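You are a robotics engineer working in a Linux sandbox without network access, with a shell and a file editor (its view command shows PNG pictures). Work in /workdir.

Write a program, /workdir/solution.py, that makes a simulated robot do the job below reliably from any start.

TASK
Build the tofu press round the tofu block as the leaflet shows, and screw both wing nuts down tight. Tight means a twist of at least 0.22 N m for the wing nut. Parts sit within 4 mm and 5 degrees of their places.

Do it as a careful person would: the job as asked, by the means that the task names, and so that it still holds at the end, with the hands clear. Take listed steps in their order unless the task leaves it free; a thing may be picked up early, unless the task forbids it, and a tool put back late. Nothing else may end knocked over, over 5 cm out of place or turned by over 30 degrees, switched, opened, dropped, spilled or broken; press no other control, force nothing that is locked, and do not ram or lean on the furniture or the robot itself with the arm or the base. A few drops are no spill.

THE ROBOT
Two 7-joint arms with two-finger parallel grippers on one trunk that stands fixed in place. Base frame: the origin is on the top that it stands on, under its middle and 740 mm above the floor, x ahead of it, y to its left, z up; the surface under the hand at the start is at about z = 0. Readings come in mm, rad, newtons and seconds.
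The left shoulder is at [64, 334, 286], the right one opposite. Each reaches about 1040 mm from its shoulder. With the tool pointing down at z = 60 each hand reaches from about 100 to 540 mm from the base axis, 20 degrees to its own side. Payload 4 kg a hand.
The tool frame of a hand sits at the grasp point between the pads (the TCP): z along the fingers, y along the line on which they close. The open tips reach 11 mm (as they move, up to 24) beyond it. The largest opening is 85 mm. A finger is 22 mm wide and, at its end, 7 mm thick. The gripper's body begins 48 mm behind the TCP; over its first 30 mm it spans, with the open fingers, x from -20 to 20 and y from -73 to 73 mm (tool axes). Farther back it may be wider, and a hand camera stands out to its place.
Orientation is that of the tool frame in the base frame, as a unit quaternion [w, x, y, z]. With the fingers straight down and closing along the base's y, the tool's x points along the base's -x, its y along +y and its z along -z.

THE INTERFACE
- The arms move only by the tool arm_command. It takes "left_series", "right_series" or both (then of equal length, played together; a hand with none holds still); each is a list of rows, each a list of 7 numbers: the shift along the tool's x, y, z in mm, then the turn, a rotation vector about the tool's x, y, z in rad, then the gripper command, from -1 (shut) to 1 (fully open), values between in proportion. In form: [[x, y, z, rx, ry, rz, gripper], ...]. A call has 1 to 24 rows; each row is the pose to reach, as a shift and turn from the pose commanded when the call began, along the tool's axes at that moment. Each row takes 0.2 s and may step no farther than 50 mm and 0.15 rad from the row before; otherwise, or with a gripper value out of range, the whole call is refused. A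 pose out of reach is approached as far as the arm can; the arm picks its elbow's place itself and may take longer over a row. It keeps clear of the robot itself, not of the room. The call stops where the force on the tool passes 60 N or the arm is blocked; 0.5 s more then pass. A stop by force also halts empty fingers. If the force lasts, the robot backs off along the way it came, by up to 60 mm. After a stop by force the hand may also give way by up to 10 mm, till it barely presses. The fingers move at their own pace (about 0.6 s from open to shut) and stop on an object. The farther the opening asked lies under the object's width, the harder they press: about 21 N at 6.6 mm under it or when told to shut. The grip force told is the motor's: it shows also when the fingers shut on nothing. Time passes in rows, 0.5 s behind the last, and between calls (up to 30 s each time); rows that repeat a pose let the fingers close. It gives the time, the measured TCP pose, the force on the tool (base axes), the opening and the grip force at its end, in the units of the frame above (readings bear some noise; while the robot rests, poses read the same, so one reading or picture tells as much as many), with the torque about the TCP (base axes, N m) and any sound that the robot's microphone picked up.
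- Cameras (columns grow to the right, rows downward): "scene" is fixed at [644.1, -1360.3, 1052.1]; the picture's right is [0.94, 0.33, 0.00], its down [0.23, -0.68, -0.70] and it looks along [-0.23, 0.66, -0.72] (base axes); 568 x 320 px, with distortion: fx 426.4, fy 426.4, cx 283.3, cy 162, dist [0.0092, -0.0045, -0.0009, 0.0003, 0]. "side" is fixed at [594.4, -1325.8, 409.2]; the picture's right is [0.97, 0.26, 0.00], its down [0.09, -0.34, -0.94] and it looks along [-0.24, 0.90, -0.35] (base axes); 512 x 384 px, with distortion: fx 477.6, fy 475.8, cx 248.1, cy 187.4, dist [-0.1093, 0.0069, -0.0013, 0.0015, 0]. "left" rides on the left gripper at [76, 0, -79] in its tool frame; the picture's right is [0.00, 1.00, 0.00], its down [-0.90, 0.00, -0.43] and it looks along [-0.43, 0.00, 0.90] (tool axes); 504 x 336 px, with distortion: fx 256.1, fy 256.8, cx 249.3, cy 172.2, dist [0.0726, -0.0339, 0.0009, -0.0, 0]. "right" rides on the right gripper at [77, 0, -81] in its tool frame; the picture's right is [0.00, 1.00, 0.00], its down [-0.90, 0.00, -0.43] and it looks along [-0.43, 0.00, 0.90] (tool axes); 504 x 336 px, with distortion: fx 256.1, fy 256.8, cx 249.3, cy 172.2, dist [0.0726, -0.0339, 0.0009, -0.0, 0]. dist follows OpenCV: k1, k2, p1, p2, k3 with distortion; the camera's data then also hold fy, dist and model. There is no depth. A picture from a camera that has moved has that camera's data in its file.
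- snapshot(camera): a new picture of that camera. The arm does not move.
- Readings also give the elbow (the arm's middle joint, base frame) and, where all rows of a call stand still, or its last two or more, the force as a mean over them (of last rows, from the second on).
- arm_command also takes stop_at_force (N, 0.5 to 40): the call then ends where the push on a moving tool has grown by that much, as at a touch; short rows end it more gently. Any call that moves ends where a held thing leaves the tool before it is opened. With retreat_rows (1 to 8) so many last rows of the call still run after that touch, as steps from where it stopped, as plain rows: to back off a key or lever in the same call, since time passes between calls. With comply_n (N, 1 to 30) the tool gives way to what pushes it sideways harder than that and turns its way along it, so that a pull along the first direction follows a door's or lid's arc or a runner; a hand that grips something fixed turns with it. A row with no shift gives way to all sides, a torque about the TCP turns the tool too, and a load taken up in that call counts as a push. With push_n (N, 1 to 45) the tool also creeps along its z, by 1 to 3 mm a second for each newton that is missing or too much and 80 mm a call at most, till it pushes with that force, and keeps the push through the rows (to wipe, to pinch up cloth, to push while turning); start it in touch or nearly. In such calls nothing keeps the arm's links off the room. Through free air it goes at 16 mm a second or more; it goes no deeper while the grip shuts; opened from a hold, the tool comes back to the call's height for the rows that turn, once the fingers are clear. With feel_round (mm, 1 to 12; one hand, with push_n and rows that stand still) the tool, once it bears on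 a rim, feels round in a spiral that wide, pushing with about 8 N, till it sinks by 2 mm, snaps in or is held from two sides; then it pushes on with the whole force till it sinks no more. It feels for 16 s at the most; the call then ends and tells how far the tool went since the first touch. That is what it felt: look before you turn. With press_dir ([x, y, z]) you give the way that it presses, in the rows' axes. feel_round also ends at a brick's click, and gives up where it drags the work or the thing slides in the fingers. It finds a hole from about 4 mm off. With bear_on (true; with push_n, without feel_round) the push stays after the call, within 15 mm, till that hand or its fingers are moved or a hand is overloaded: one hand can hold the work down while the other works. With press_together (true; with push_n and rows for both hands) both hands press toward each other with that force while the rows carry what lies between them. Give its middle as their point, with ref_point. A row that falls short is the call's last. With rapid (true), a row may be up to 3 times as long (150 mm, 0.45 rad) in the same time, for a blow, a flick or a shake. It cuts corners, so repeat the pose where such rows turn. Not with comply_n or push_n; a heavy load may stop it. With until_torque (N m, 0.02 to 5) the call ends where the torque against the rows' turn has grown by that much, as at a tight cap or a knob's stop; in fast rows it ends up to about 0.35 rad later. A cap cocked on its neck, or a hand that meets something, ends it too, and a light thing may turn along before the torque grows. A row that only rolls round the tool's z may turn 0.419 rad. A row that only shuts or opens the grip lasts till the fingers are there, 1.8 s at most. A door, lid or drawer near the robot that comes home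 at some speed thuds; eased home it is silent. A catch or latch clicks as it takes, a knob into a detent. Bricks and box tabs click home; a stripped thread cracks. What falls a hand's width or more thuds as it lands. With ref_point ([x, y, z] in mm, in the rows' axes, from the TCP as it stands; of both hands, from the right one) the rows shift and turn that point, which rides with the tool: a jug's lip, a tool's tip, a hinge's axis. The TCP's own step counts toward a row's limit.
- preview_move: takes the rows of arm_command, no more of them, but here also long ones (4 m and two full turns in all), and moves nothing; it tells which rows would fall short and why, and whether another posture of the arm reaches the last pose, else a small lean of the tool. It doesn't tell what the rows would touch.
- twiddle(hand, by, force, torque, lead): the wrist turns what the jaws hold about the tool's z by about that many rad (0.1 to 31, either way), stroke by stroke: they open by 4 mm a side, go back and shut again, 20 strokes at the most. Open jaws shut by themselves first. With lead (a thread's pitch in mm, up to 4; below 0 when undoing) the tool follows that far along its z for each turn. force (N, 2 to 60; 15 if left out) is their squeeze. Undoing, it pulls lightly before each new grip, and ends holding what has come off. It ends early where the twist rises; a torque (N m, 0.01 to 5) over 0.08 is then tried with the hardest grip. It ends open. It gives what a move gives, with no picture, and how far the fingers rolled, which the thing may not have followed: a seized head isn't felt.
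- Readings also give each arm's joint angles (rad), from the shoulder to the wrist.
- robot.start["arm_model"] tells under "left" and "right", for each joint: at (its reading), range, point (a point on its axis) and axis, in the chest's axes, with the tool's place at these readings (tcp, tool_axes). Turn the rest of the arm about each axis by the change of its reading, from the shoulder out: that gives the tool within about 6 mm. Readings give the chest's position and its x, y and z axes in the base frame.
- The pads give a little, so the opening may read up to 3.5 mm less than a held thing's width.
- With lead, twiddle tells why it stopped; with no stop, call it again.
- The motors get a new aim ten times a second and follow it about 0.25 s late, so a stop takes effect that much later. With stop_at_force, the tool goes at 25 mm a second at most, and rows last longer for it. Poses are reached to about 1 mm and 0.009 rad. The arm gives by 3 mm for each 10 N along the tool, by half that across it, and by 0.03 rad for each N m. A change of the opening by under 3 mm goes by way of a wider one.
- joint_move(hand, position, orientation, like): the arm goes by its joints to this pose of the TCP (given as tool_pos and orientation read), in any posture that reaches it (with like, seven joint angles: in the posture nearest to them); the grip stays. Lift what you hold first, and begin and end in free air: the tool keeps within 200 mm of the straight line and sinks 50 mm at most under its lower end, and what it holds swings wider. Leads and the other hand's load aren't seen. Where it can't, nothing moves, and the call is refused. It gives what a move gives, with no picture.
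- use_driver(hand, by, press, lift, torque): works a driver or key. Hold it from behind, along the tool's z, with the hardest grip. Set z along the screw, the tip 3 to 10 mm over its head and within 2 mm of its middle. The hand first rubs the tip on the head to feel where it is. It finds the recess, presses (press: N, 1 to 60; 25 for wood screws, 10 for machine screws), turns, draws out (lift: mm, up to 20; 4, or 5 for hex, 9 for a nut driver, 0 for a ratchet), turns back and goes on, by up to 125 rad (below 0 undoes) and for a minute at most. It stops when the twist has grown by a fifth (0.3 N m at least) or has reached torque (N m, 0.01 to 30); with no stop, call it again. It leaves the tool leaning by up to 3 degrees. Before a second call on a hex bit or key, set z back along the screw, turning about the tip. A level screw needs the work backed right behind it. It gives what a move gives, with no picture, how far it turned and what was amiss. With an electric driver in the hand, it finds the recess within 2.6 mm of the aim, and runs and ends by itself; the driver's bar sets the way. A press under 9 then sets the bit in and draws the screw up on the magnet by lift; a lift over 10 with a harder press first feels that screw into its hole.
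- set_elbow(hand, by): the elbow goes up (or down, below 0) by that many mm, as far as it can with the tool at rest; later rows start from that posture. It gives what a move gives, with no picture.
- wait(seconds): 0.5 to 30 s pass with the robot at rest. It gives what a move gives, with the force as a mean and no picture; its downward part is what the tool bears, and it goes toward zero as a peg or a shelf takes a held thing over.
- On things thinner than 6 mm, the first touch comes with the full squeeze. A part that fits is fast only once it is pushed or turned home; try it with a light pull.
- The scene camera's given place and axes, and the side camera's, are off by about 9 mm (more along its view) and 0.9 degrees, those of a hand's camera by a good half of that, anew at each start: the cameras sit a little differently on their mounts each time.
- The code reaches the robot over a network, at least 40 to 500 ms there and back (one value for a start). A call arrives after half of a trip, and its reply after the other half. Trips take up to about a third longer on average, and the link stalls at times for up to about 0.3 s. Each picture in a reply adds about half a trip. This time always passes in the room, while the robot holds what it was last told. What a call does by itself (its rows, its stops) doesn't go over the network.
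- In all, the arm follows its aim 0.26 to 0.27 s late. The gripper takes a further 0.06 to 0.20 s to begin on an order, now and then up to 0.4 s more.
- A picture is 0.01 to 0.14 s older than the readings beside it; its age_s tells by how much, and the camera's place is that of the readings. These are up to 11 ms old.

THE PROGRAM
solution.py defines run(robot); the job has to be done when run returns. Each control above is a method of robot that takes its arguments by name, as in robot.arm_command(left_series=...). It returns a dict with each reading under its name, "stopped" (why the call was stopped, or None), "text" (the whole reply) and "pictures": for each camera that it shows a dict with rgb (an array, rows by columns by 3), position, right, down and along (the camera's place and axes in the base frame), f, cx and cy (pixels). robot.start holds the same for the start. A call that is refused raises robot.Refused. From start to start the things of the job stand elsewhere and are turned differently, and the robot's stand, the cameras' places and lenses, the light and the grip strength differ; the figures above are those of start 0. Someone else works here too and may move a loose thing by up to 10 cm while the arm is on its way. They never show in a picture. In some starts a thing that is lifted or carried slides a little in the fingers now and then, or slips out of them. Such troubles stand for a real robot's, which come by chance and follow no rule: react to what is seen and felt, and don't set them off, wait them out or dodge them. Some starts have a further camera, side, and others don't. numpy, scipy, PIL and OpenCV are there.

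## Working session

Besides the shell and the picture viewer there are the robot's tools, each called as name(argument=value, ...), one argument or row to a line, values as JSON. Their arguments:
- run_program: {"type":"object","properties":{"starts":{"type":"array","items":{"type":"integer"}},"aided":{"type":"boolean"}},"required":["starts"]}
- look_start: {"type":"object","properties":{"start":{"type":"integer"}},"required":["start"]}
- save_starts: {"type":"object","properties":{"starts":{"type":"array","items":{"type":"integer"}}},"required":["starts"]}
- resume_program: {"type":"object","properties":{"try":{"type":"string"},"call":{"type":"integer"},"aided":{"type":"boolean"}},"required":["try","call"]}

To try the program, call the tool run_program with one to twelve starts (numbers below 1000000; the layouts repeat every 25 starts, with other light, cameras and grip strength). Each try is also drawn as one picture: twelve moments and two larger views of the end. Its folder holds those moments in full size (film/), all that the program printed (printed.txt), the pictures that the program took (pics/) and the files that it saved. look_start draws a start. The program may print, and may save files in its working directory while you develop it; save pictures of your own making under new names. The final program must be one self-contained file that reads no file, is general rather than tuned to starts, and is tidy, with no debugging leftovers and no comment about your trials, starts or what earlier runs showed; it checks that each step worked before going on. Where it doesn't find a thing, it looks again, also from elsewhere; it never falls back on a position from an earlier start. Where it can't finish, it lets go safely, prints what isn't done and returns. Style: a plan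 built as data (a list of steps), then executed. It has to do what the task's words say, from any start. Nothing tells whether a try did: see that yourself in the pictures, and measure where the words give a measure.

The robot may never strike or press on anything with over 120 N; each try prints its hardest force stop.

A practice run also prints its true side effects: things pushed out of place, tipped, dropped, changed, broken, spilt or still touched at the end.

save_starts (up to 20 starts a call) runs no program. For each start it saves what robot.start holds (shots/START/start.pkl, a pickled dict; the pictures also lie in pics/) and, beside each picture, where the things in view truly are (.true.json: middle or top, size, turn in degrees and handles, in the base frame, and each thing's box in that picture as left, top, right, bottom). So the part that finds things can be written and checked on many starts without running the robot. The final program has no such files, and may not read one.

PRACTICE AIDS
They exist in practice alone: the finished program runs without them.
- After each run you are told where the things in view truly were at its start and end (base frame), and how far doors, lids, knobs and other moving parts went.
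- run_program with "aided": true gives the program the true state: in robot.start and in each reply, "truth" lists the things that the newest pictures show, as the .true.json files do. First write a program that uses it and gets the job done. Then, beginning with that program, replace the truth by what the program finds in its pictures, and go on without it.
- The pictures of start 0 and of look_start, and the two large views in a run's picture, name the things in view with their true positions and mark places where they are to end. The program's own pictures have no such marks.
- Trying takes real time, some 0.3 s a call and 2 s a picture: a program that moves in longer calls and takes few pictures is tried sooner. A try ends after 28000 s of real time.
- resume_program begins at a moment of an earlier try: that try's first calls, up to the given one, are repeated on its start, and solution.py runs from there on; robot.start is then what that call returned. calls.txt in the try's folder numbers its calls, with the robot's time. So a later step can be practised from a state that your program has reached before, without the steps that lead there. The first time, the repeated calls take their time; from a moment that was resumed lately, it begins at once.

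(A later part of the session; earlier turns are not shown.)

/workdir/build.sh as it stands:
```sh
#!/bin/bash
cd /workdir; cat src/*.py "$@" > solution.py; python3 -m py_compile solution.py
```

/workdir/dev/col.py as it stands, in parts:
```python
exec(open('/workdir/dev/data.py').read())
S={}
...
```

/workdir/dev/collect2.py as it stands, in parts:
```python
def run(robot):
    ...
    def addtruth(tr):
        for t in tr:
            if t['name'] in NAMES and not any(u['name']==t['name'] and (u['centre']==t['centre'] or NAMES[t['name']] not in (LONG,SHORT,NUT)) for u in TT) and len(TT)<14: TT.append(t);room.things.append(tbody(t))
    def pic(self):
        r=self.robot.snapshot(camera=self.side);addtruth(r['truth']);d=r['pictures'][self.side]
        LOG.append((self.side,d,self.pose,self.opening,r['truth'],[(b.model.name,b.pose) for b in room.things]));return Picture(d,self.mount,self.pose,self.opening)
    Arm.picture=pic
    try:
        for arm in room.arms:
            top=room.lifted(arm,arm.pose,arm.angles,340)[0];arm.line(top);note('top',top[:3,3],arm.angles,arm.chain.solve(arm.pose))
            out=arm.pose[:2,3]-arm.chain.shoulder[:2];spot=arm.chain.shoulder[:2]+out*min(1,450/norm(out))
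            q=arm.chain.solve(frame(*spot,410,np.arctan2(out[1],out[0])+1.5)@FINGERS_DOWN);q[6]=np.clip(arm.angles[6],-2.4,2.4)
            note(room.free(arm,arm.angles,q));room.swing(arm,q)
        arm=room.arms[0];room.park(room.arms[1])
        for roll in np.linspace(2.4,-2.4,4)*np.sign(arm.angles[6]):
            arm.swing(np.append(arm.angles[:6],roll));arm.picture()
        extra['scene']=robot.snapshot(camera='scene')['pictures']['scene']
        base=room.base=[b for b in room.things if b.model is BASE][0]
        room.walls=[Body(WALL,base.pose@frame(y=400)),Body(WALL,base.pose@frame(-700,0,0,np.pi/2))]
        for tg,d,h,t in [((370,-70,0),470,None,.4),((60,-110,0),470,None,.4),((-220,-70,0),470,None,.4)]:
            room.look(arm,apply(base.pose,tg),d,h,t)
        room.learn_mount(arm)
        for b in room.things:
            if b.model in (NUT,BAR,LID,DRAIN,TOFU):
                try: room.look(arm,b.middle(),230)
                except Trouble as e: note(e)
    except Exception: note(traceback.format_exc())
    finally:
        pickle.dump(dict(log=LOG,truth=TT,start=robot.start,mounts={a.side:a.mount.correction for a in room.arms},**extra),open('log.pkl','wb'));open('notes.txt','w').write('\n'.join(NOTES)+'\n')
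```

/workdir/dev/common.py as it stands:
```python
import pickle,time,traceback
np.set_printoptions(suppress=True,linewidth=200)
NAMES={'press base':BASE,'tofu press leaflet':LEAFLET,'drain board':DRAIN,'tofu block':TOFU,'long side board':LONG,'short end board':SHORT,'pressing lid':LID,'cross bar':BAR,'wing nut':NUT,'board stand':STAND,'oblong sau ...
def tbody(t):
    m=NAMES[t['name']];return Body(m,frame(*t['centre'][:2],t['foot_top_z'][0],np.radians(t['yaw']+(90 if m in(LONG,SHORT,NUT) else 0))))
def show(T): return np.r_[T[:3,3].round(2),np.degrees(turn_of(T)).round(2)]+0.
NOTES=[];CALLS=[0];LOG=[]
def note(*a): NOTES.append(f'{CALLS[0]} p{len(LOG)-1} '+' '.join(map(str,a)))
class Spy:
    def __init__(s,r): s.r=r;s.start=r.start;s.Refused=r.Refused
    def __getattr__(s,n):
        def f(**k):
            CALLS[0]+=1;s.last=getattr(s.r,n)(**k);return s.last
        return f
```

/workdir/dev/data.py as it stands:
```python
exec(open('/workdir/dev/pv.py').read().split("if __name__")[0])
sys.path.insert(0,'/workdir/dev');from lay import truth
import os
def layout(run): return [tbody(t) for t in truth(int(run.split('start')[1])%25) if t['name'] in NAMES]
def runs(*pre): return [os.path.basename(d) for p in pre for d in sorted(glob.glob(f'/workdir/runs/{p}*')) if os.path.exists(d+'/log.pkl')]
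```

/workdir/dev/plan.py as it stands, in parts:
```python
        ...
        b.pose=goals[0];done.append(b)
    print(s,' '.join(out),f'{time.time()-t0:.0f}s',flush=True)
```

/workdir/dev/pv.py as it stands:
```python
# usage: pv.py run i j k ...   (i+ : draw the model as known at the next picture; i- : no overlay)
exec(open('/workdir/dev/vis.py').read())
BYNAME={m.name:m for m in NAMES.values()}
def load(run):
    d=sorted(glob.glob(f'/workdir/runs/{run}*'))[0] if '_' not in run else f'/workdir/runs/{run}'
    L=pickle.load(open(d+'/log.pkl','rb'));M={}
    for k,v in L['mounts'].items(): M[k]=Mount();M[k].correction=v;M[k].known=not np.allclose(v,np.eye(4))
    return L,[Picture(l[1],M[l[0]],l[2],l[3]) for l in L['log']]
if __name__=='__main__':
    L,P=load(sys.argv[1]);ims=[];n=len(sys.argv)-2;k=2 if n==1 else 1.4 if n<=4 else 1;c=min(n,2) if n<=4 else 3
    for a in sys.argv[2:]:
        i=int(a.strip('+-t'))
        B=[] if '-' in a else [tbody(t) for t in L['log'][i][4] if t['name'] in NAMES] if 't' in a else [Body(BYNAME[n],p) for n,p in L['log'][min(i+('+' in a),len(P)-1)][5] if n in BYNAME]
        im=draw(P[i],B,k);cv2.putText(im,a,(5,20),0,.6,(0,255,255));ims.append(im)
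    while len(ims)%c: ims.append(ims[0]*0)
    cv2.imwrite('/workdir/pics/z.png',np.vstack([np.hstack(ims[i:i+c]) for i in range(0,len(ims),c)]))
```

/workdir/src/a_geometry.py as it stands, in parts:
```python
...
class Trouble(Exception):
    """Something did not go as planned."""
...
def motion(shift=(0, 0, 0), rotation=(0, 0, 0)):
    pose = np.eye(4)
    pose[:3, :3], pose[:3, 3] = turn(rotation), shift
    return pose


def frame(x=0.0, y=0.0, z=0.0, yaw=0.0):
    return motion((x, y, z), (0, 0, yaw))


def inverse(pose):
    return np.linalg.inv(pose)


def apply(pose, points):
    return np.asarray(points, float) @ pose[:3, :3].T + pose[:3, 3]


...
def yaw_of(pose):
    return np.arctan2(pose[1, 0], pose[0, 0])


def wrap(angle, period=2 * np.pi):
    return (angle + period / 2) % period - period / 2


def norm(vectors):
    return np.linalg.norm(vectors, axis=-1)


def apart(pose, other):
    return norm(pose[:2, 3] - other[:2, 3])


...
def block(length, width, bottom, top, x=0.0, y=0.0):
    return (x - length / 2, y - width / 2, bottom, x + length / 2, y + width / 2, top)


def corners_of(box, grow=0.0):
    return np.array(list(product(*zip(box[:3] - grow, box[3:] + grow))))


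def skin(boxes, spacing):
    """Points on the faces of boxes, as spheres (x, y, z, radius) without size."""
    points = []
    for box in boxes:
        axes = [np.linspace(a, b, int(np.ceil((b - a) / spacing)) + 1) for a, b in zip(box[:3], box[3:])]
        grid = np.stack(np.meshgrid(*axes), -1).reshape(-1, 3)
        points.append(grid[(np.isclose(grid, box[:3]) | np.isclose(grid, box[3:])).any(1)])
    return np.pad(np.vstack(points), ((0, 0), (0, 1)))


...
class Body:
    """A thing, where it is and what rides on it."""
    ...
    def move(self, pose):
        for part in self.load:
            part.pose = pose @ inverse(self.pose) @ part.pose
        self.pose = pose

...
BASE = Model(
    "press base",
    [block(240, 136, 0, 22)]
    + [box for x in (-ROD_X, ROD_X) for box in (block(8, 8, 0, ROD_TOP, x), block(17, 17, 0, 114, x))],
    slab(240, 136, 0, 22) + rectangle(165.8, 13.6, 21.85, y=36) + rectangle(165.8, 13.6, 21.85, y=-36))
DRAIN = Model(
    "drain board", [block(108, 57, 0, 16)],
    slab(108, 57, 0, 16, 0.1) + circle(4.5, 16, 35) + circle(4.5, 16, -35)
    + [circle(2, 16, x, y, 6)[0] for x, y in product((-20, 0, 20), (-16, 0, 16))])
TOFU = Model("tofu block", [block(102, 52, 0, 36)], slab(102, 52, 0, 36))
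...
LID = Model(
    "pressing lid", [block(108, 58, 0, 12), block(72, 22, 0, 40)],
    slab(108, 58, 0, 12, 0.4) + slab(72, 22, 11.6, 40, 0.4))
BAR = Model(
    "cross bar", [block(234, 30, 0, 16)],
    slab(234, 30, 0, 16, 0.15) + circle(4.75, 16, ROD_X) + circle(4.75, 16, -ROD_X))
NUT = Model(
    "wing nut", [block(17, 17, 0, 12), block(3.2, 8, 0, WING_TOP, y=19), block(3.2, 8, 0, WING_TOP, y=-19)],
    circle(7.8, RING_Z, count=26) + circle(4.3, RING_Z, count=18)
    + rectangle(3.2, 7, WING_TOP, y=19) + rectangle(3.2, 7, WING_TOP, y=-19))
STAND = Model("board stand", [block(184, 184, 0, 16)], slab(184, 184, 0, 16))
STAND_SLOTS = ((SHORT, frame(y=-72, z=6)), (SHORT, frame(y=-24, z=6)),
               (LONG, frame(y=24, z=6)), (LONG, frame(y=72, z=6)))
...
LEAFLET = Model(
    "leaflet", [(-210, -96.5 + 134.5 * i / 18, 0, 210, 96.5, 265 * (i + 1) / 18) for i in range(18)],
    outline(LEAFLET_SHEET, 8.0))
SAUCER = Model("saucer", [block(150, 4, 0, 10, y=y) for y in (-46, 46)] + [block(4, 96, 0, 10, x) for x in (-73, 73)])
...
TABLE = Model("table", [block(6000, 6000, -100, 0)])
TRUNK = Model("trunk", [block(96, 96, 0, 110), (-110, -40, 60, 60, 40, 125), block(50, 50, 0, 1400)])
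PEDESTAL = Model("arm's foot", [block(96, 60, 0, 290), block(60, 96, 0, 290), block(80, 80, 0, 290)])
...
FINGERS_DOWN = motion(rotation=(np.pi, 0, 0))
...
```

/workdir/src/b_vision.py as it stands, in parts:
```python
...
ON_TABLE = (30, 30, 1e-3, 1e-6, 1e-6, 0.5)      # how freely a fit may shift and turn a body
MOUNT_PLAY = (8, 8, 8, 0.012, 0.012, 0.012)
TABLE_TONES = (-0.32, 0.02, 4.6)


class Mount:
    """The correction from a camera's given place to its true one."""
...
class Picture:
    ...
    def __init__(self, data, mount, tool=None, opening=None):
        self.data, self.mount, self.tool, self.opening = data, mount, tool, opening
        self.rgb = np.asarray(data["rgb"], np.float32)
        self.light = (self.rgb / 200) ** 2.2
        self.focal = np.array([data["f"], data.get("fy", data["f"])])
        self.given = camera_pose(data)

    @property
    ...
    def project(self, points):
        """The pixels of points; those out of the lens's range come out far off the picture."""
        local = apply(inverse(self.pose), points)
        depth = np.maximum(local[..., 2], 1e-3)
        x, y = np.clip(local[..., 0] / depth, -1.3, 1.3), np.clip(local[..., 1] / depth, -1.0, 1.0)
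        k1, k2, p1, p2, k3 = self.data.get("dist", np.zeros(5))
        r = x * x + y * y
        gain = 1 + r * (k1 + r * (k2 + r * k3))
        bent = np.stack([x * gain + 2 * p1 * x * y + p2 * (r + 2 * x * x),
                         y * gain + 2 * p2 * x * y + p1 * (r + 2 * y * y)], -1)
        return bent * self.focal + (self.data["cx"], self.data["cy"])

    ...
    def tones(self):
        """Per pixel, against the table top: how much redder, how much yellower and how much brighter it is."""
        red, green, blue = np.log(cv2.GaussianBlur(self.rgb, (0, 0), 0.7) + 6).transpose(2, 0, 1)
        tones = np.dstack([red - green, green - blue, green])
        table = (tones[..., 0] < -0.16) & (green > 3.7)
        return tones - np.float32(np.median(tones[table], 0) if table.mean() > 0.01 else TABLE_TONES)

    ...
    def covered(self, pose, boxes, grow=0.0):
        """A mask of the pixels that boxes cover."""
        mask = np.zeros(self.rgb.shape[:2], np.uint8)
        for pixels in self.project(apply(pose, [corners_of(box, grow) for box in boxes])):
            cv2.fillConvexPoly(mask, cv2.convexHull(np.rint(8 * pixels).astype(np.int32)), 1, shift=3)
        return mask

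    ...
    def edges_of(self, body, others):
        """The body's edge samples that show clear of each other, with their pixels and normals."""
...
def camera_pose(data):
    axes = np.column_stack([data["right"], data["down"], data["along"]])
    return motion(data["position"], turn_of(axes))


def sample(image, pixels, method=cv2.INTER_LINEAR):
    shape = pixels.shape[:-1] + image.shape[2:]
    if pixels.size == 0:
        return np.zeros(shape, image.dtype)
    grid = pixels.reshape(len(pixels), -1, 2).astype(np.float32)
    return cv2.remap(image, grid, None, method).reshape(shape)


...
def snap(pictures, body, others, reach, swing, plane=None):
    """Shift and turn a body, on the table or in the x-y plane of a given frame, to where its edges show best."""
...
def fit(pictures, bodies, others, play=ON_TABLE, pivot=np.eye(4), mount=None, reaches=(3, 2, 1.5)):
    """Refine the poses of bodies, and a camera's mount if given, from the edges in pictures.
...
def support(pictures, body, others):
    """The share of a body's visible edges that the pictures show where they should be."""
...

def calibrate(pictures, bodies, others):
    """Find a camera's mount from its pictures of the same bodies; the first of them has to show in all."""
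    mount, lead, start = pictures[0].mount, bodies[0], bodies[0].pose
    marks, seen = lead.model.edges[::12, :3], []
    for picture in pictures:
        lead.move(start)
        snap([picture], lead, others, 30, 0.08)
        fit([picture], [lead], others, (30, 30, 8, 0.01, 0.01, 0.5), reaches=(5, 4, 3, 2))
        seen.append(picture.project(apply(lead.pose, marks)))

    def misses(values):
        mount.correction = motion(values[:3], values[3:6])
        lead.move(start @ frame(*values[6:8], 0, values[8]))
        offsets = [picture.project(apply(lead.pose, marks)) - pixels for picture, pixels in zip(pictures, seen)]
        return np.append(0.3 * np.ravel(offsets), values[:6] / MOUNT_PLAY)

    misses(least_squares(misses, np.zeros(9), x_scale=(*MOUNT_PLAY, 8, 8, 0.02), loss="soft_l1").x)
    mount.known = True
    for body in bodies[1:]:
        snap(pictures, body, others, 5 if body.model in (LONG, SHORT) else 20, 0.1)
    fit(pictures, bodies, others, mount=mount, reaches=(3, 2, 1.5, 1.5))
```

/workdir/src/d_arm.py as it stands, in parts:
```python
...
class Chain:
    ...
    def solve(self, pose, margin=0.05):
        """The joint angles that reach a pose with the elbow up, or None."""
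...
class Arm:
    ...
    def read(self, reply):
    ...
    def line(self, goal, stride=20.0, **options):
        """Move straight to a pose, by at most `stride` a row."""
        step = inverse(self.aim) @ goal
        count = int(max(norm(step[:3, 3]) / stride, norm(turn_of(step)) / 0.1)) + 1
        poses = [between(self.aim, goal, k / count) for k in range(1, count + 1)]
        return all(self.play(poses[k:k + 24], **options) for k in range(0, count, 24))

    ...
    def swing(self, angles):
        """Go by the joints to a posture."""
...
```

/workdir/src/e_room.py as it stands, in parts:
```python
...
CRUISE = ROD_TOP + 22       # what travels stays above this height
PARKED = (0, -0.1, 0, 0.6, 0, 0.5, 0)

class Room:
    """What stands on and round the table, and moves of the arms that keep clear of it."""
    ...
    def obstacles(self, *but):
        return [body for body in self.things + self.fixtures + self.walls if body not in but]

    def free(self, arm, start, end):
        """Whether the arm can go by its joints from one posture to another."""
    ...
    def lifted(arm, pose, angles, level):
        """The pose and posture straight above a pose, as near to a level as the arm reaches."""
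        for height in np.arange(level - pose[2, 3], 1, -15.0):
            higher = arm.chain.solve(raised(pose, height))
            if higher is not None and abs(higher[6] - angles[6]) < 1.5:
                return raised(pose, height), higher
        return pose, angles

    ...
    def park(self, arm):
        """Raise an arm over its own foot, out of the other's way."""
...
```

```bash
cd /workdir && python3 - <<'EOF'
s=open('src/b_vision.py').read()
s=s.replace('''        for pixels in self.project(apply(pose, [corners_of(box, grow) for box in boxes])):
            cv2.fillConvexPoly(mask, cv2.convexHull(np.rint(8 * pixels).astype(np.int32)), 1, shift=3)
''','''        for box in boxes:
            pixels = self.project(apply(pose, box[:3] - grow + LATTICE * (box[3:] - box[:3] + 2 * grow)))
            pixels = pixels[(np.abs(pixels - self.centre) < self.focal * (1.25, 0.95)).all(1)]
            if len(pixels):
                cv2.fillConvexPoly(mask, cv2.convexHull(np.rint(8 * pixels).astype(np.int32)), 1, shift=3)
''')
s=s.replace('''        self.given = camera_pose(data)
''','''        self.centre = np.array([data["cx"], data["cy"]])
        self.given = camera_pose(data)
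''').replace('''bent * self.focal + (self.data["cx"], self.data["cy"])''','bent * self.focal + self.centre')
s=s.replace('''TABLE_TONES = (-0.32, 0.02, 4.6)
''','''UNSURE_VIEW = (30, 30, 8, 0.01, 0.01, 0.5)
TABLE_TONES = (-0.32, 0.02, 4.6)
LATTICE = np.array(list(product(np.linspace(0, 1, 9), np.linspace(0, 1, 5), np.linspace(0, 1, 17))))
''')
i=s.index('def calibrate')
s=s[:i]+'''def calibrate(pictures, bodies, others):
    """Find a camera's mount from its pictures of the same bodies, led by the first of them."""
    mount, lead, start = pictures[0].mount, bodies[0], bodies[0].pose
    seen = []
    for picture in pictures:
        snap([picture], lead, others, 30, 0.08)
        fit([picture], [lead], others, UNSURE_VIEW, reaches=(5, 4, 3, 2))
        marks, pixels, *_ = picture.edges_of(lead, others)
        if len(marks) > 150 and support([picture], lead, others) > 0.5:
            seen.append((picture, marks[::8], pixels[::8]))
        lead.move(start)
    if not seen:
        raise Trouble(f"no picture shows the {lead.model.name} clearly")

    def misses(values):
        mount.correction = motion(values[:3], values[3:6])
        lead.move(start @ frame(*values[6:8], 0, values[8]))
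        offsets = np.vstack([picture.project(apply(lead.pose, marks)) - pixels for picture, marks, pixels in seen])
        return np.append(0.3 * offsets, values[:6] / MOUNT_PLAY)

    misses(least_squares(misses, np.zeros(9), x_scale=(*MOUNT_PLAY, 8, 8, 0.02), loss="soft_l1").x)
    mount.known = True
    for body in bodies[1:]:
        snap(pictures, body, others, 20, 0.1)
    fit(pictures, bodies, others, mount=mount, reaches=(3, 2, 1.5, 1.5))


'''
open('src/b_vision.py','w').write(s)
s=open('src/a_geometry.py').read()
s=s.replace("block(50, 50, 0, 1400)]","block(50, 50, 0, 450), block(50, 50, 450, 1400)]")
open('src/a_geometry.py','w').write(s)
s=open('src/e_room.py').read()
s=s.replace("PARKED = (0, -0.1, 0, 0.6, 0, 0.5, 0)","PARKED = (0, 0.05, 0, 0.45, 0, 0.5, 0)")
open('src/e_room.py','w').write(s)
EOF
cat > src/c_finding.py <<'EOF'
# ----------------------------------------------------------------- finding

# The tones of each stuff against the table top, and their spread.
DARK_WOOD = ((0.65, 0.20, -0.5), (0.12, 0.12, 0.45))
PALE_WOOD = ((0.55, 0.31, 0.0), (0.1, 0.09, 0.45))
ANY_WOOD = ((0.62, 0.27, -0.25), (0.15, 0.17, 0.7))
CURD = ((0.37, 0.07, 0.4), (0.07, 0.05, 0.35))
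WHITE = ((0.37, 0.03, 0.2), (0.09, 0.07, 0.5))
GLAZE = ((0.19, -0.1, 0.1), (0.07, 0.05, 0.4))
NOT_TABLE, METAL = "not table", "metal"
CELL = 4.0

Patch = namedtuple("Patch", "stuff z points weight")


def patch(stuff, z, length, width, x=0.0, y=0.0, weight=1.0):
    """A level rectangle that should show a stuff or, with a weight below zero, should not."""
    axes = [np.linspace(middle - size / 2, middle + size / 2, int(size / 2) + 2) for middle, size in ((x, length), (y, width))]
    return [Patch(stuff, z, np.array(list(product(*axes))), weight)]


def border(stuff, z, length, width, weight=-1.0, breadth=8):
    sides = [(length, breadth, 0, width / 2), (breadth, width, length / 2, 0)]
    return [patch(stuff, z, a, b, way * x, way * y, weight / 4)[0] for a, b, x, y in sides for way in (-1, 1)]


LOOKS = {
    BASE: patch(DARK_WOOD, 16, 225, 120) + border(DARK_WOOD, 16, 275, 170),
    STAND: patch(ANY_WOOD, 50, 100, 150, weight=0.6) + border(WHITE, 16, 172, 172, 0.6) + border(NOT_TABLE, 16, 215, 215, -0.8),
    LEAFLET: [patch(NOT_TABLE, z, 24, 4, way * x, z / 1.97 - 96.5, sign / 9)[0]
              for z, way, (x, sign) in product((20, 80, 160), (-1, 1), ((192, 1), (228, -1)))]
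    + patch(WHITE, 20, 400, 20, y=-86, weight=1 / 3) + patch(NOT_TABLE, 0, 400, 16, y=-110, weight=-1 / 3),
    BAR: patch(DARK_WOOD, 12, 222, 20) + border(DARK_WOOD, 12, 262, 60),
    LID: patch(DARK_WOOD, 36, 62, 14, weight=0.5) + border(PALE_WOOD, 10, 96, 46, 0.6, 4) + border(ANY_WOOD, 10, 135, 90, -0.9),
    DRAIN: patch(PALE_WOOD, 12, 98, 47) + border(ANY_WOOD, 12, 135, 85),
    TOFU: patch(CURD, 36, 92, 42) + border(CURD, 36, 130, 80),
    SAUCER: border(GLAZE, 6, 130, 80, 1.0) + border(GLAZE, 6, 175, 125),
    NUT: patch(METAL, 9, 12, 12, weight=0.7) + patch(METAL, 15, 2, 8, y=17, weight=0.25)
    + patch(METAL, 15, 2, 8, y=-17, weight=0.25) + border(METAL, 9, 50, 70, -0.8),
}


def likeness(picture, stuff):
    """Per pixel, from 0 to 1, how much it looks like a stuff."""
    if stuff == NOT_TABLE:
        return 1 - picture.tabletop
    if stuff == METAL:
        redder, _, brighter = picture.tones.transpose(2, 0, 1)
        around = cv2.medianBlur(np.clip(64 * brighter + 128, 0, 255).astype(np.uint8), 51) / np.float32(64) - 2
        return np.clip(np.abs(brighter - around) / 0.35 + redder / 0.3 - 0.1, 0, 1) * (redder < 0.48)
    return np.exp(-0.5 * (((picture.tones - np.float32(stuff[0])) / np.float32(stuff[1])) ** 2).sum(2))


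def plan_view(pictures, masks, stuff, grid):
    """At each point of a grid, from -0.5 to 0.5, how much the pictures show a stuff there."""
    total, weights = 0, 0.05
    for picture, mask in zip(pictures, masks):
        pixels = picture.project(grid)
        weight = sample(mask, pixels, cv2.INTER_NEAREST) * (700 / norm(grid - picture.pose[:3, 3])) ** 3
        total, weights = total + weight * (sample(likeness(picture, stuff), pixels) - 0.5), weights + weight
    return np.float32(total / weights)


def grid_round(centre, radius, cell=CELL):
    steps = np.arange(-radius, radius + 1, cell)
    return np.stack(np.meshgrid(centre[0] + steps, centre[1] + steps, 0.0), -1)[:, :, 0]


def candidates(pictures, model, others, centre, radius):
    """Rough poses, best first, at which the pictures show the colours of a model."""
    grid, looks = grid_round(centre, radius), LOOKS[model]
    masks = [picture.unblocked & (sum(picture.covered(body.pose, body.model.boxes, 2) for body in others) == 0)
             for picture in pictures]
    layers = {(stuff, z): plan_view(pictures, masks, stuff, grid + (0, 0, z)) for stuff, z in {p[:2] for p in looks}}
    half = int(max(norm(p.points).max() for p in looks) / CELL) + 1
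    yaws = np.arange(0, 2 if model is LEAFLET else 1, 1 / 30) * np.pi
    scores = np.zeros((len(yaws), *grid.shape[:2]), np.float32)
    for (score, yaw), (key, layer) in product(zip(scores, yaws), layers.items()):
        kernel = np.zeros((2 * half + 1, 2 * half + 1), np.float32)
        for points, weight in (p[2:] for p in looks if p[:2] == key):
            columns, rows = np.rint(points @ frame(yaw=yaw)[:2, :2].T / CELL).astype(int).T + half
            np.add.at(kernel, (rows, columns), weight / len(points))
        score += cv2.filter2D(layer, -1, kernel, borderType=cv2.BORDER_CONSTANT)
    best = scores.max(0)
    enough = max(0.3, 0.7 * best.max())
    while best.max() > enough:
        row, column = np.unravel_index(best.argmax(), best.shape)
        yield best.max(), frame(*grid[row, column], yaws[scores[:, row, column].argmax()])
        best[norm(grid - grid[row, column]) < 30] = 0


def settle(pictures, body, others):
    """Bring a roughly placed body to where its edges show. Tells how well they do."""
    def clarity(picture):
        return len(picture.edges_of(body, others)[0]) / norm(picture.pose[:3, 3] - body.pose[:3, 3])

    known = pictures[0].mount.known
    views = sorted(pictures, key=clarity)[-3 if known else -1:]
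    snap(views, body, others, 10 if known and body.model is not LEAFLET else 25, 0.4 if body.model is NUT else 0.1)
    height = body.pose[2, 3]
    fit(views, [body], others, ON_TABLE if known else UNSURE_VIEW)
    seen = support(views, body, others)
    if not known:
        body.move(frame(*body.pose[:2, 3], height, yaw_of(body.pose)))
    return seen


def find(pictures, model, others, centre, radius):
    """The body that the pictures show within a radius of a point, or None."""
    found = []
    for (score, pose), _ in zip(candidates(pictures, model, others, centre, radius), range(3)):
        for variant in VARIANTS.get(model, [frame()]):
            body = Body(model, pose @ variant)
            if model is STAND:
                body.load = [Body(board, body.pose @ slot) for board, slot in STAND_SLOTS]
            seen = settle(pictures, body, others) if len(model.edges) else score
            DEBUG.append((round(float(score), 2), round(seen, 2), body.pose))  #D
            if seen > 0.5 and seen + score > 1.1:
                found.append((seen + score, body))
    return max(found, key=lambda entry: entry[0])[1] if found else None


VARIANTS = {STAND: [frame(yaw=k * np.pi / 2) for k in range(4)], TOFU: [frame(), frame(z=4)]}
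DEBUG = []  #D


EOF
cat > dev/t4.py <<'EOF'
exec(open('/workdir/dev/data.py').read())
class R: pass
def err(pose,m,T):
    t=min((b for b in T if b.model is m),key=lambda b:apart(b.pose,pose),default=None)
    if t is None: return '?'
    e=inverse(t.pose)@pose;return f'{norm(e[:3,3]):.1f}/{np.degrees(wrap(yaw_of(e),2*np.pi if m in(STAND,LEAFLET) else np.pi)):.0f}'
for r in sys.argv[1:]:
    L,P=load(r);T=layout(r);o=R();o.start=L['start'];room=Room(o);true=P[0].mount.correction
    n=4 if r>'020' else 9
    P=[p for p,l in zip(P[:n],L['log']) if l[0]=='right'];M=Mount()
    for p in P: p.mount=M
    mid=np.mean([a.pose[:2,3] for a in room.arms],0);out=[];t0=time.time()
    for m in (BASE,STAND,'cal',LEAFLET,BAR,LID,TOFU,DRAIN,SAUCER,NUT,NUT):
        if m=='cal':
            calibrate(P,[b for b in room.things if b.model in(BASE,STAND)],room.obstacles());out.append('cal '+err(room.things[0].pose,BASE,T));continue
        DEBUG.clear();b=find(P,m,room.obstacles(),mid,650)
        if b: room.things+=[b,*b.load]
        out.append(f"\n   {m.name[-5:]} {err(b.pose,m,T) if b else 'NONE'} "+' '.join(f'[{s} {q} {err(p,m,T)}]' for s,q,p in sorted(DEBUG,key=lambda d:-d[0]-d[1])[:2]))
    print(r,f'{time.time()-t0:.0f}s',' '.join(out).replace('\n   ','| '),flush=True)
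EOF
python3 dev/t4.py 020_start1 020_start2 020_start15 015_start13 015_start100
```

```text
020_start1 14s |  base 2.0/0 [0.4 0.98 2.0/0] | stand 1.3/-0 [0.33 0.93 1.3/-0] [0.33 0.6 6.5/-180] cal 1.4/0 | aflet NONE [0.37 0.23 263.2/12] [0.33 0.25 300.5/-145] | s bar NONE [0.31 0.58 468.7/1] [0.33 0.42 234.4/0] | g lid 1.6/1 [0.42 0.98 1.6/1] | block 1.0/-0 [0.95 0.78 1.0/-0] [0.95 0.77 4.3/-0] | board 772.0/16 [0.48 0.7 772.0/16] [0.38 0.71 321.4/22] | aucer 1.2/4 [0.89 0.8899999856948853 1.2/4] | g nut 1.4/0 [0.73 0.96 1.4/0] [0.97 0.69 1.0/7] | g nut 1.0/7 [0.97 0.69 1.0/7] [0.69 0.65 370.2/-73]
020_start2 10s |  base 3.3/1 [0.38 0.94 3.3/1] [0.33 0.78 16.2/1] | stand NONE  cal 7.4/1 | aflet 539.7/3 [0.42 0.77 539.7/3] [0.36 0.69 518.8/3] | s bar NONE [0.35 0.55 261.3/71] [0.32 0.56 281.2/75] | g lid NONE  | block 4.4/0 [0.96 0.91 4.4/0] [0.96 0.9 0.8/0] | board NONE [0.5 0.55 824.1/-38] | aucer 3.2/-2 [0.72 0.7200000286102295 3.2/-2] | g nut 6.4/2 [0.84 0.94 6.4/2] [0.76 0.64 179.9/53] | g nut 179.9/53 [0.76 0.64 179.9/53] [0.77 0.6 216.1/73]
020_start15 10s |  base 6.4/0 [0.36 0.99 6.4/0] | stand NONE  cal 0.3/-0 | aflet 1.4/0 [0.55 0.67 1.4/0] [0.4 0.29 161.9/90] | s bar NONE [0.31 0.72 209.5/71] [0.33 0.37 50.3/28] | g lid 0.4/1 [0.43 0.9 0.4/1] [0.31 0.36 555.4/-43] | block 5.2/0 [0.85 0.8 5.2/0] [0.85 0.72 1.2/1] | board 0.5/-0 [0.52 0.97 0.5/-0] [0.48 0.71 170.4/-2] | aucer NONE [0.5 0.5 1.4/-3] [0.38 0.3799999952316284 389.5/-3] | g nut 0.3/1 [0.85 0.99 0.3/1] [0.78 0.82 285.7/3] | g nut 285.7/3 [0.78 0.82 285.7/3] [0.76 0.65 219.4/-71]
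015_start13 14s |  base 4.0/0 [0.76 1.0 4.0/0] | stand NONE  cal 0.5/-0 | aflet 2.2/-0 [0.71 0.81 2.2/-0] | s bar 0.6/-0 [0.86 0.99 0.6/-0] [0.69 0.84 22.1/-0] | g lid 0.7/-0 [0.5 0.9 0.7/-0] [0.35 0.43 357.1/2] | block 4.2/-0 [0.85 0.71 4.2/-0] [0.85 0.66 1.9/-0] | board 1.1/0 [0.69 0.94 1.1/0] [0.49 0.59 358.3/-3] | aucer 1.4/0 [0.63 0.6299999952316284 1.4/0] | g nut 1.0/1 [0.93 0.89 1.0/1] [0.87 0.86 0.9/0] | g nut 0.9/0 [0.87 0.86 0.9/0] [0.78 0.53 425.9/51]
015_start100 14s |  base 13.2/-0 [0.74 1.0 13.2/-0] [0.53 0.47 13.6/-0] | stand NONE  cal 0.2/0 | aflet 4.1/-0 [0.51 0.98 4.1/-0] [0.47 0.3 191.3/-164] | s bar 0.9/-0 [0.78 1.0 0.9/-0] [0.61 0.8 36.1/-0] | g lid 1.2/0 [0.46 0.94 1.2/0] [0.49 0.46 361.3/4] | block 0.3/-0 [0.96 0.86 0.3/-0] [0.96 0.52 4.3/-0] | board 0.9/0 [0.79 0.97 0.9/0] | aucer 3.8/-3 [0.81 0.8100000023841858 3.8/-3] | g nut 0.5/-1 [0.89 0.96 0.5/-1] [0.93 0.89 1.1/1] | g nut 1.1/1 [0.93 0.89 1.1/1] [0.8 0.47 309.0/82]
```

```bash
cd /workdir && python3 - <<'EOF'
s=open('dev/collect2.py').read()
a=s.index("        for arm in room.arms:\n            top");b=s.index("        for roll in")
s=s[:a]+'''        addtruth(robot.start['truth']);middle=np.mean([a.pose[:2,3] for a in room.arms],0)
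        for arm in room.arms: arm.line(room.lifted(arm,arm.pose,arm.angles,340)[0])
        arm=room.arms[0];room.park(room.arms[1])
        out=middle-arm.chain.shoulder[:2];spot=arm.chain.shoulder[:2]+out*np.clip(norm(out)-60,320,450)/norm(out)
        q=arm.chain.solve(frame(*spot,410,np.arctan2(out[1],out[0])+1.5)@FINGERS_DOWN);q[6]=2.4*np.sign(arm.angles[6])
        note(room.free(arm,arm.angles,q));room.swing(arm,q)
'''+s[b:]
s=s.replace("extra['scene']=robot.snapshot(camera='scene')['pictures']['scene']","r=robot.snapshot(camera='scene');addtruth(r['truth']);extra['scene']=r['pictures']['scene']")
a=s.index("        for tg,d,h,t");b=s.index("        room.learn_mount")
s=s[:a]+s[b:]
open('dev/collect2.py','w').write(s)
EOF
./build.sh dev/common.py dev/collect2.py
```

```text
(no output)
```

run_program(
  starts=[1,2,4,6,8,10,15,18,21,24],
  aided=true,
)

```text
start 1: the program ran to its end; ended at 107 s after 47 calls; force stops 0; side effects: none; picture: runs/021_start1/film.png
truly, at the start (base frame, mm): drain board middle [276.0, 12.0, 8.0], turned -154.0 degrees; tofu block middle [631.0, -668.0, 18.0], turned 43.0 degrees; long side board middle [582.0, -382.0, 43.0], turned 48.0 degrees; long side board middle [614.0, -346.0, 43.0], turned 48.0 degrees; short end board middle [517.0, -452.0, 40.0], turned 48.0 degrees; short end board middle [550.0, -417.0, 40.0], turned 48.0 degrees; pressing lid middle [232.0, -302.0, 20.0], turned 48.0 degrees; cross bar middle [274.0, -129.0, 8.0], turned 50.0 degrees; wing nut middle [285.0, -406.0, 11.0], turned -89.0 degrees; wing nut middle [174.0, -262.0, 11.0], turned -119.0 degrees; oblong saucer middle [528.0, -675.0, 5.0], turned 80.0 degrees; board stand middle [566.0, -399.0, 8.0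], turned -42.0 degrees; press base middle [403.0, -233.0, 71.0], turned -45.0 degrees; tofu press leaflet middle [656.0, -128.0, 133.0], turned -50.0 degrees
truly, at the end (base frame, mm): drain board middle [276.0, 12.0, 8.0], turned -154.0 degrees; tofu block middle [631.0, -668.0, 18.0], turned 43.0 degrees; long side board middle [582.0, -382.0, 43.0], turned 48.0 degrees; long side board middle [614.0, -346.0, 43.0], turned 48.0 degrees; short end board middle [517.0, -452.0, 40.0], turned 48.0 degrees; short end board middle [550.0, -417.0, 40.0], turned 48.0 degrees; pressing lid middle [232.0, -302.0, 20.0], turned 48.0 degrees; cross bar middle [274.0, -129.0, 8.0], turned 50.0 degrees; wing nut middle [285.0, -406.0, 11.0], turned -89.0 degrees; wing nut middle [174.0, -262.0, 11.0], turned -119.0 degrees; press base middle [403.0, -233.0, 71.0], turned -45.0 degrees; board stand middle [566.0, -399.0, 8.0], turned -42.0 degrees

start 2: the program ran to its end; ended at 116 s after 48 calls; force stops 0; side effects: none; picture: runs/021_start2/film.png
truly, at the start (base frame, mm): drain board middle [280.0, 259.0, 8.0], turned -161.0 degrees; tofu block middle [350.0, -562.0, 22.0], turned -19.0 degrees; long side board middle [366.0, -351.0, 43.0], turned -4.0 degrees; long side board middle [413.0, -355.0, 43.0], turned -4.0 degrees; short end board middle [270.0, -344.0, 40.0], turned -4.0 degrees; short end board middle [318.0, -348.0, 40.0], turned -4.0 degrees; pressing lid middle [186.0, -337.0, 20.0], turned -94.0 degrees; cross bar middle [339.0, 115.0, 8.0], turned 10.0 degrees; wing nut middle [196.0, -151.0, 11.0], turned -129.0 degrees; wing nut middle [217.0, 4.0, 11.0], turned -166.0 degrees; tofu press leaflet middle [580.0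, -64.0, 133.0], turned -92.0 degrees; oblong saucer middle [350.0, -562.0, 5.0], turned -16.0 degrees; press base middle [370.0, -100.0, 71.0], turned -90.0 degrees; board stand middle [342.0, -349.0, 8.0], turned -94.0 degrees
truly, at the end (base frame, mm): drain board middle [280.0, 259.0, 8.0], turned -161.0 degrees; tofu block middle [350.0, -562.0, 22.0], turned -19.0 degrees; long side board middle [366.0, -351.0, 43.0], turned -4.0 degrees; long side board middle [413.0, -355.0, 43.0], turned -4.0 degrees; short end board middle [270.0, -344.0, 40.0], turned -4.0 degrees; short end board middle [318.0, -348.0, 40.0], turned -4.0 degrees; pressing lid middle [186.0, -337.0, 20.0], turned -94.0 degrees; cross bar middle [339.0, 115.0, 8.0], turned 10.0 degrees; wing nut middle [196.0, -151.0, 11.0], turned -129.0 degrees; wing nut middle [217.0, 4.0, 11.0], turned -166.0 degrees; press base middle [370.0, -100.0, 71.0], turned -90.0 degrees; tofu press leaflet middle [580.0, -64.0, 133.0], turned -92.0 degrees; board stand middle [342.0, -349.0, 8.0], turned -94.0 degrees

start 4: the program ran to its end; ended at 111 s after 48 calls; force stops 0; side effects: none; picture: runs/021_start4/film.png
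truly, at the start (base frame, mm): drain board middle [399.0, 252.0, 8.0], turned 120.0 degrees; tofu block middle [544.0, -383.0, 18.0], turned 67.0 degrees; long side board middle [342.0, -337.0, 43.0], turned -1.0 degrees; long side board middle [390.0, -338.0, 43.0], turned -1.0 degrees; short end board middle [246.0, -335.0, 40.0], turned -1.0 degrees; short end board middle [294.0, -336.0, 40.0], turned -1.0 degrees; pressing lid middle [248.0, -124.0, 20.0], turned -89.0 degrees; cross bar middle [296.0, 114.0, 8.0], turned 2.0 degrees; wing nut middle [120.0, 9.0, 11.0], turned -170.0 degrees; wing nut middle [171.0, -293.0, 11.0], turned 131.0 degrees; tofu press leaflet middle [584.0, -25.0, 133.0], turned -91.0 degrees; board stand middle [318.0, -336.0, 8.0], turned -91.0 degrees; oblong saucer middle [310.0, -515.0, 5.0], turned 0.0 degrees; press base middle [370.0, -100.0, 71.0], turned -90.0 degrees
truly, at the end (base frame, mm): drain board middle [399.0, 252.0, 8.0], turned 120.0 degrees; tofu block middle [544.0, -383.0, 18.0], turned 67.0 degrees; long side board middle [342.0, -337.0, 43.0], turned -1.0 degrees; long side board middle [390.0, -338.0, 43.0], turned -1.0 degrees; short end board middle [246.0, -335.0, 40.0], turned -1.0 degrees; short end board middle [294.0, -336.0, 40.0], turned -1.0 degrees; pressing lid middle [248.0, -124.0, 20.0], turned -89.0 degrees; cross bar middle [296.0, 114.0, 8.0], turned 2.0 degrees; wing nut middle [120.0, 9.0, 11.0], turned -170.0 degrees; wing nut middle [171.0, -293.0, 11.0], turned 131.0 degrees; board stand middle [318.0, -336.0, 8.0], turned -91.0 degrees; oblong saucer middle [310.0, -515.0, 5.0], turned 0.0 degrees; press base middle [370.0, -100.0, 71.0], turned -90.0 degrees

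start 6: the program ran to its end; ended at 137 s after 47 calls; force stops 0; side effects: none; picture: runs/021_start6/film.png
truly, at the start (base frame, mm): drain board middle [425.0, 310.0, 8.0], turned -147.0 degrees; tofu block middle [427.0, -437.0, 22.0], turned 19.0 degrees; long side board middle [335.0, -244.0, 43.0], turned -4.0 degrees; long side board middle [383.0, -248.0, 43.0], turned -4.0 degrees; short end board middle [239.0, -238.0, 40.0], turned -4.0 degrees; short end board middle [287.0, -241.0, 40.0], turned -4.0 degrees; pressing lid middle [233.0, -65.0, 20.0], turned 89.0 degrees; cross bar middle [348.0, 192.0, 8.0], turned -7.0 degrees; wing nut middle [107.0, 11.0, 11.0], turned -21.0 degrees; wing nut middle [78.0, 65.0, 11.0], turned -164.0 degrees; tofu press leaflet middle [633.0, -106.0, 133.0], turned -93.0 degrees; oblong saucer middle [427.0, -437.0, 5.0], turned 22.0 degrees; board stand middle [311.0, -243.0, 8.0], turned -94.0 degrees; press base middle [370.0, 0.0, 71.0], turned -90.0 degrees
truly, at the end (base frame, mm): drain board middle [425.0, 310.0, 8.0], turned -147.0 degrees; tofu block middle [427.0, -437.0, 22.0], turned 19.0 degrees; long side board middle [335.0, -244.0, 43.0], turned -4.0 degrees; long side board middle [383.0, -248.0, 43.0], turned -4.0 degrees; short end board middle [239.0, -238.0, 40.0], turned -4.0 degrees; short end board middle [287.0, -241.0, 40.0], turned -4.0 degrees; pressing lid middle [233.0, -65.0, 20.0], turned 89.0 degrees; cross bar middle [348.0, 192.0, 8.0], turned -7.0 degrees; wing nut middle [107.0, 11.0, 11.0], turned -21.0 degrees; wing nut middle [78.0, 65.0, 11.0], turned -164.0 degrees; press base middle [370.0, 0.0, 71.0], turned -90.0 degrees; board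 stand middle [311.0, -243.0, 8.0], turned -94.0 degrees

start 8: the program ran to its end; ended at 100 s after 47 calls; force stops 0; side effects: none; picture: runs/021_start8/film.png
truly, at the start (base frame, mm): drain board middle [112.0, 78.0, 8.0], turned -74.0 degrees; tofu block middle [394.0, -510.0, 18.0], turned -50.0 degrees; long side board middle [560.0, -271.0, 43.0], turned 55.0 degrees; long side board middle [588.0, -231.0, 43.0], turned 55.0 degrees; short end board middle [505.0, -349.0, 40.0], turned 55.0 degrees; short end board middle [533.0, -310.0, 40.0], turned 55.0 degrees; pressing lid middle [268.0, -361.0, 20.0], turned -59.0 degrees; cross bar middle [200.0, -25.0, 8.0], turned 44.0 degrees; wing nut middle [176.0, -143.0, 11.0], turned 9.0 degrees; wing nut middle [288.0, -243.0, 11.0], turned -89.0 degrees; tofu press leaflet middle [527.0, 92.0, 133.0], turned -37.0 degrees; press base middle [368.0, -127.0, 71.0], turned -45.0 degrees; board stand middle [546.0, -290.0, 8.0], turned -35.0 degrees; oblong saucer middle [619.0, -463.0, 5.0], turned 45.0 degrees
truly, at the end (base frame, mm): drain board middle [112.0, 78.0, 8.0], turned -74.0 degrees; tofu block middle [394.0, -510.0, 18.0], turned -50.0 degrees; long side board middle [560.0, -271.0, 43.0], turned 55.0 degrees; long side board middle [588.0, -231.0, 43.0], turned 55.0 degrees; short end board middle [505.0, -349.0, 40.0], turned 55.0 degrees; short end board middle [533.0, -310.0, 40.0], turned 55.0 degrees; pressing lid middle [268.0, -361.0, 20.0], turned -59.0 degrees; cross bar middle [200.0, -25.0, 8.0], turned 44.0 degrees; wing nut middle [176.0, -143.0, 11.0], turned 9.0 degrees; wing nut middle [288.0, -243.0, 11.0], turned -89.0 degrees; press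 base middle [368.0, -127.0, 71.0], turned -45.0 degrees; board stand middle [546.0, -290.0, 8.0], turned -35.0 degrees; oblong saucer middle [619.0, -463.0, 5.0], turned 45.0 degrees; tofu press leaflet middle [527.0, 92.0, 133.0], turned -37.0 degrees

start 10: the program ran to its end; ended at 113 s after 47 calls; force stops 0; side effects: none; picture: runs/021_start10/film.png
truly, at the start (base frame, mm): drain board middle [239.0, 39.0, 8.0], turned 50.0 degrees; tofu block middle [734.0, -558.0, 22.0], turned 59.0 degrees; long side board middle [585.0, -410.0, 43.0], turned 46.0 degrees; long side board middle [618.0, -375.0, 43.0], turned 46.0 degrees; short end board middle [518.0, -479.0, 40.0], turned 46.0 degrees; short end board middle [551.0, -444.0, 40.0], turned 46.0 degrees; pressing lid middle [341.0, -489.0, 20.0], turned 121.0 degrees; cross bar middle [281.0, -111.0, 8.0], turned 48.0 degrees; wing nut middle [165.0, -224.0, 11.0], turned 81.0 degrees; wing nut middle [242.0, -347.0, 11.0], turned 63.0 degrees; tofu press leaflet middle [640.0, -110.0, 133.0], turned -44.0 degrees; board stand middle [568.0, -427.0, 8.0], turned -44.0 degrees; press base middle [403.0, -233.0, 71.0], turned -45.0 degrees; oblong saucer middle [734.0, -558.0, 5.0], turned 62.0 degrees
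truly, at the end (base frame, mm): drain board middle [239.0, 39.0, 8.0], turned 50.0 degrees; tofu block middle [734.0, -558.0, 22.0], turned 59.0 degrees; long side board middle [585.0, -410.0, 43.0], turned 46.0 degrees; long side board middle [618.0, -375.0, 43.0], turned 46.0 degrees; short end board middle [518.0, -479.0, 40.0], turned 46.0 degrees; short end board middle [551.0, -444.0, 40.0], turned 46.0 degrees; pressing lid middle [341.0, -489.0, 20.0], turned 121.0 degrees; cross bar middle [281.0, -111.0, 8.0], turned 48.0 degrees; wing nut middle [165.0, -224.0, 11.0], turned 81.0 degrees; wing nut middle [242.0, -347.0, 11.0], turned 63.0 degrees; press base middle [403.0, -233.0, 71.0], turned -45.0 degrees; board stand middle [568.0, -427.0, 8.0], turned -44.0 degrees

start 15: the program ran to its end; ended at 114 s after 46 calls; force stops 0; side effects: none; picture: runs/021_start15/film.png
truly, at the start (base frame, mm): drain board middle [695.0, 160.0, 8.0], turned -38.0 degrees; tofu block middle [204.0, 79.0, 22.0], turned -90.0 degrees; long side board middle [408.0, -38.0, 43.0], turned -82.0 degrees; long side board middle [415.0, -85.0, 43.0], turned -82.0 degrees; short end board middle [396.0, 57.0, 40.0], turned -82.0 degrees; short end board middle [402.0, 10.0, 40.0], turned -82.0 degrees; pressing lid middle [534.0, 216.0, 20.0], turned -41.0 degrees; cross bar middle [838.0, 15.0, 8.0], turned -72.0 degrees; wing nut middle [841.0, 189.0, 11.0], turned 166.0 degrees; wing nut middle [598.0, 97.0, 11.0], turned -124.0 degrees; board stand middle [405.0, -14.0, 8.0], turned -172.0 degrees; tofu press leaflet middle [682.0, -254.0, 133.0], turned 178.0 degrees; oblong saucer middle [204.0, 79.0, 5.0], turned -87.0 degrees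; press base middle [650.0, -20.0, 71.0], turned -180.0 degrees
truly, at the end (base frame, mm): drain board middle [695.0, 160.0, 8.0], turned -38.0 degrees; tofu block middle [204.0, 79.0, 22.0], turned -90.0 degrees; long side board middle [408.0, -38.0, 43.0], turned -82.0 degrees; long side board middle [415.0, -85.0, 43.0], turned -82.0 degrees; short end board middle [396.0, 57.0, 40.0], turned -82.0 degrees; short end board middle [402.0, 10.0, 40.0], turned -82.0 degrees; pressing lid middle [534.0, 216.0, 20.0], turned -41.0 degrees; cross bar middle [838.0, 15.0, 8.0], turned -72.0 degrees; wing nut middle [841.0, 189.0, 11.0], turned 166.0 degrees; wing nut middle [598.0, 97.0, 11.0], turned -124.0 degrees; press base middle [650.0, -20.0, 71.0], turned -180.0 degrees; board stand middle [405.0, -14.0, 8.0], turned -172.0 degrees; tofu press leaflet middle [682.0, -254.0, 133.0], turned 178.0 degrees; oblong saucer middle [204.0, 79.0, 5.0], turned -87.0 degrees

start 18: the program ran to its end; ended at 112 s after 47 calls; force stops 0; side effects: none; picture: runs/021_start18/film.png
truly, at the start (base frame, mm): drain board middle [96.0, -69.0, 8.0], turned -32.0 degrees; tofu block middle [664.0, -610.0, 22.0], turned -115.0 degrees; long side board middle [564.0, -403.0, 43.0], turned 48.0 degrees; long side board middle [596.0, -367.0, 43.0], turned 48.0 degrees; short end board middle [499.0, -474.0, 40.0], turned 48.0 degrees; short end board middle [531.0, -438.0, 40.0], turned 48.0 degrees; pressing lid middle [175.0, -382.0, 20.0], turned -35.0 degrees; cross bar middle [256.0, -127.0, 8.0], turned 34.0 degrees; wing nut middle [344.0, -516.0, 11.0], turned 65.0 degrees; wing nut middle [542.0, -186.0, 11.0], turned 91.0 degrees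; tofu press leaflet middle [615.0, -56.0, 133.0], turned -47.0 degrees; board stand middle [547.0, -421.0, 8.0], turned -42.0 degrees; press base middle [403.0, -233.0, 71.0], turned -45.0 degrees; oblong saucer middle [651.0, -623.0, 5.0], turned 64.0 degrees
truly, at the end (base frame, mm): drain board middle [96.0, -69.0, 8.0], turned -32.0 degrees; tofu block middle [664.0, -610.0, 22.0], turned -115.0 degrees; long side board middle [564.0, -403.0, 43.0], turned 48.0 degrees; long side board middle [596.0, -367.0, 43.0], turned 48.0 degrees; short end board middle [499.0, -474.0, 40.0], turned 48.0 degrees; short end board middle [531.0, -438.0, 40.0], turned 48.0 degrees; pressing lid middle [175.0, -382.0, 20.0], turned -35.0 degrees; cross bar middle [256.0, -127.0, 8.0], turned 34.0 degrees; wing nut middle [344.0, -516.0, 11.0], turned 65.0 degrees; wing nut middle [542.0, -186.0, 11.0], turned 91.0 degrees; tofu press leaflet middle [615.0, -56.0, 133.0], turned -47.0 degrees; press base middle [403.0, -233.0, 71.0], turned -45.0 degrees; board stand middle [547.0, -421.0, 8.0], turned -42.0 degrees; oblong saucer middle [651.0, -623.0, 5.0], turned 64.0 degrees

start 21: the program ran to its end; ended at 99 s after 47 calls; force stops 0; side effects: none; picture: runs/021_start21/film.png
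truly, at the start (base frame, mm): drain board middle [145.0, 116.0, 8.0], turned -3.0 degrees; tofu block middle [381.0, -432.0, 18.0], turned -32.0 degrees; long side board middle [546.0, -290.0, 43.0], turned 46.0 degrees; long side board middle [579.0, -256.0, 43.0], turned 46.0 degrees; short end board middle [479.0, -359.0, 40.0], turned 46.0 degrees; short end board middle [512.0, -325.0, 40.0], turned 46.0 degrees; pressing lid middle [275.0, -309.0, 20.0], turned 67.0 degrees; cross bar middle [194.0, -51.0, 8.0], turned -140.0 degrees; wing nut middle [208.0, -146.0, 11.0], turned -76.0 degrees; wing nut middle [135.0, -187.0, 11.0], turned -131.0 degrees; tofu press leaflet middle [579.0, -30.0, 133.0], turned -48.0 degrees; oblong saucer middle [619.0, -463.0, 5.0], turned 45.0 degrees; press base middle [368.0, -127.0, 71.0], turned -45.0 degrees; board stand middle [529.0, -307.0, 8.0], turned -44.0 degrees
truly, at the end (base frame, mm): drain board middle [145.0, 116.0, 8.0], turned -3.0 degrees; tofu block middle [381.0, -432.0, 18.0], turned -32.0 degrees; long side board middle [546.0, -290.0, 43.0], turned 46.0 degrees; long side board middle [579.0, -256.0, 43.0], turned 46.0 degrees; short end board middle [479.0, -359.0, 40.0], turned 46.0 degrees; short end board middle [512.0, -325.0, 40.0], turned 46.0 degrees; pressing lid middle [275.0, -309.0, 20.0], turned 67.0 degrees; cross bar middle [194.0, -51.0, 8.0], turned -140.0 degrees; wing nut middle [208.0, -146.0, 11.0], turned -76.0 degrees; wing nut middle [135.0, -187.0, 11.0], turned -131.0 degrees; press base middle [368.0, -127.0, 71.0], turned -45.0 degrees; board stand middle [529.0, -307.0, 8.0], turned -44.0 degrees; tofu press leaflet middle [579.0, -30.0, 133.0], turned -48.0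 degrees

start 24: the program ran to its end; ended at 107 s after 47 calls; force stops 0; side effects: none; picture: runs/021_start24/film.png
truly, at the start (base frame, mm): drain board middle [162.0, 20.0, 8.0], turned -130.0 degrees; tofu block middle [585.0, -535.0, 22.0], turned 67.0 degrees; long side board middle [505.0, -320.0, 43.0], turned 44.0 degrees; long side board middle [540.0, -287.0, 43.0], turned 44.0 degrees; short end board middle [437.0, -387.0, 40.0], turned 44.0 degrees; short end board middle [471.0, -353.0, 40.0], turned 44.0 degrees; pressing lid middle [256.0, -231.0, 20.0], turned -90.0 degrees; cross bar middle [233.0, -26.0, 8.0], turned -137.0 degrees; wing nut middle [88.0, -95.0, 11.0], turned 74.0 degrees; wing nut middle [114.0, -202.0, 11.0], turned 144.0 degrees; tofu press leaflet middle [506.0, 89.0, 133.0], turned -42.0 degrees; press base middle [368.0, -127.0, 71.0], turned -45.0 degrees; board stand middle [488.0, -337.0, 8.0], turned -46.0 degrees; oblong saucer middle [585.0, -535.0, 5.0], turned 70.0 degrees
truly, at the end (base frame, mm): drain board middle [162.0, 20.0, 8.0], turned -130.0 degrees; tofu block middle [585.0, -535.0, 22.0], turned 67.0 degrees; long side board middle [505.0, -320.0, 43.0], turned 44.0 degrees; long side board middle [540.0, -287.0, 43.0], turned 44.0 degrees; short end board middle [437.0, -387.0, 40.0], turned 44.0 degrees; short end board middle [471.0, -353.0, 40.0], turned 44.0 degrees; pressing lid middle [256.0, -231.0, 20.0], turned -90.0 degrees; cross bar middle [233.0, -26.0, 8.0], turned -137.0 degrees; wing nut middle [88.0, -95.0, 11.0], turned 74.0 degrees; wing nut middle [114.0, -202.0, 11.0], turned 144.0 degrees; press base middle [368.0, -127.0, 71.0], turned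 -45.0 degrees; board stand middle [488.0, -337.0, 8.0], turned -46.0 degrees; tofu press leaflet middle [506.0, 89.0, 133.0], turned -42.0 degrees
```

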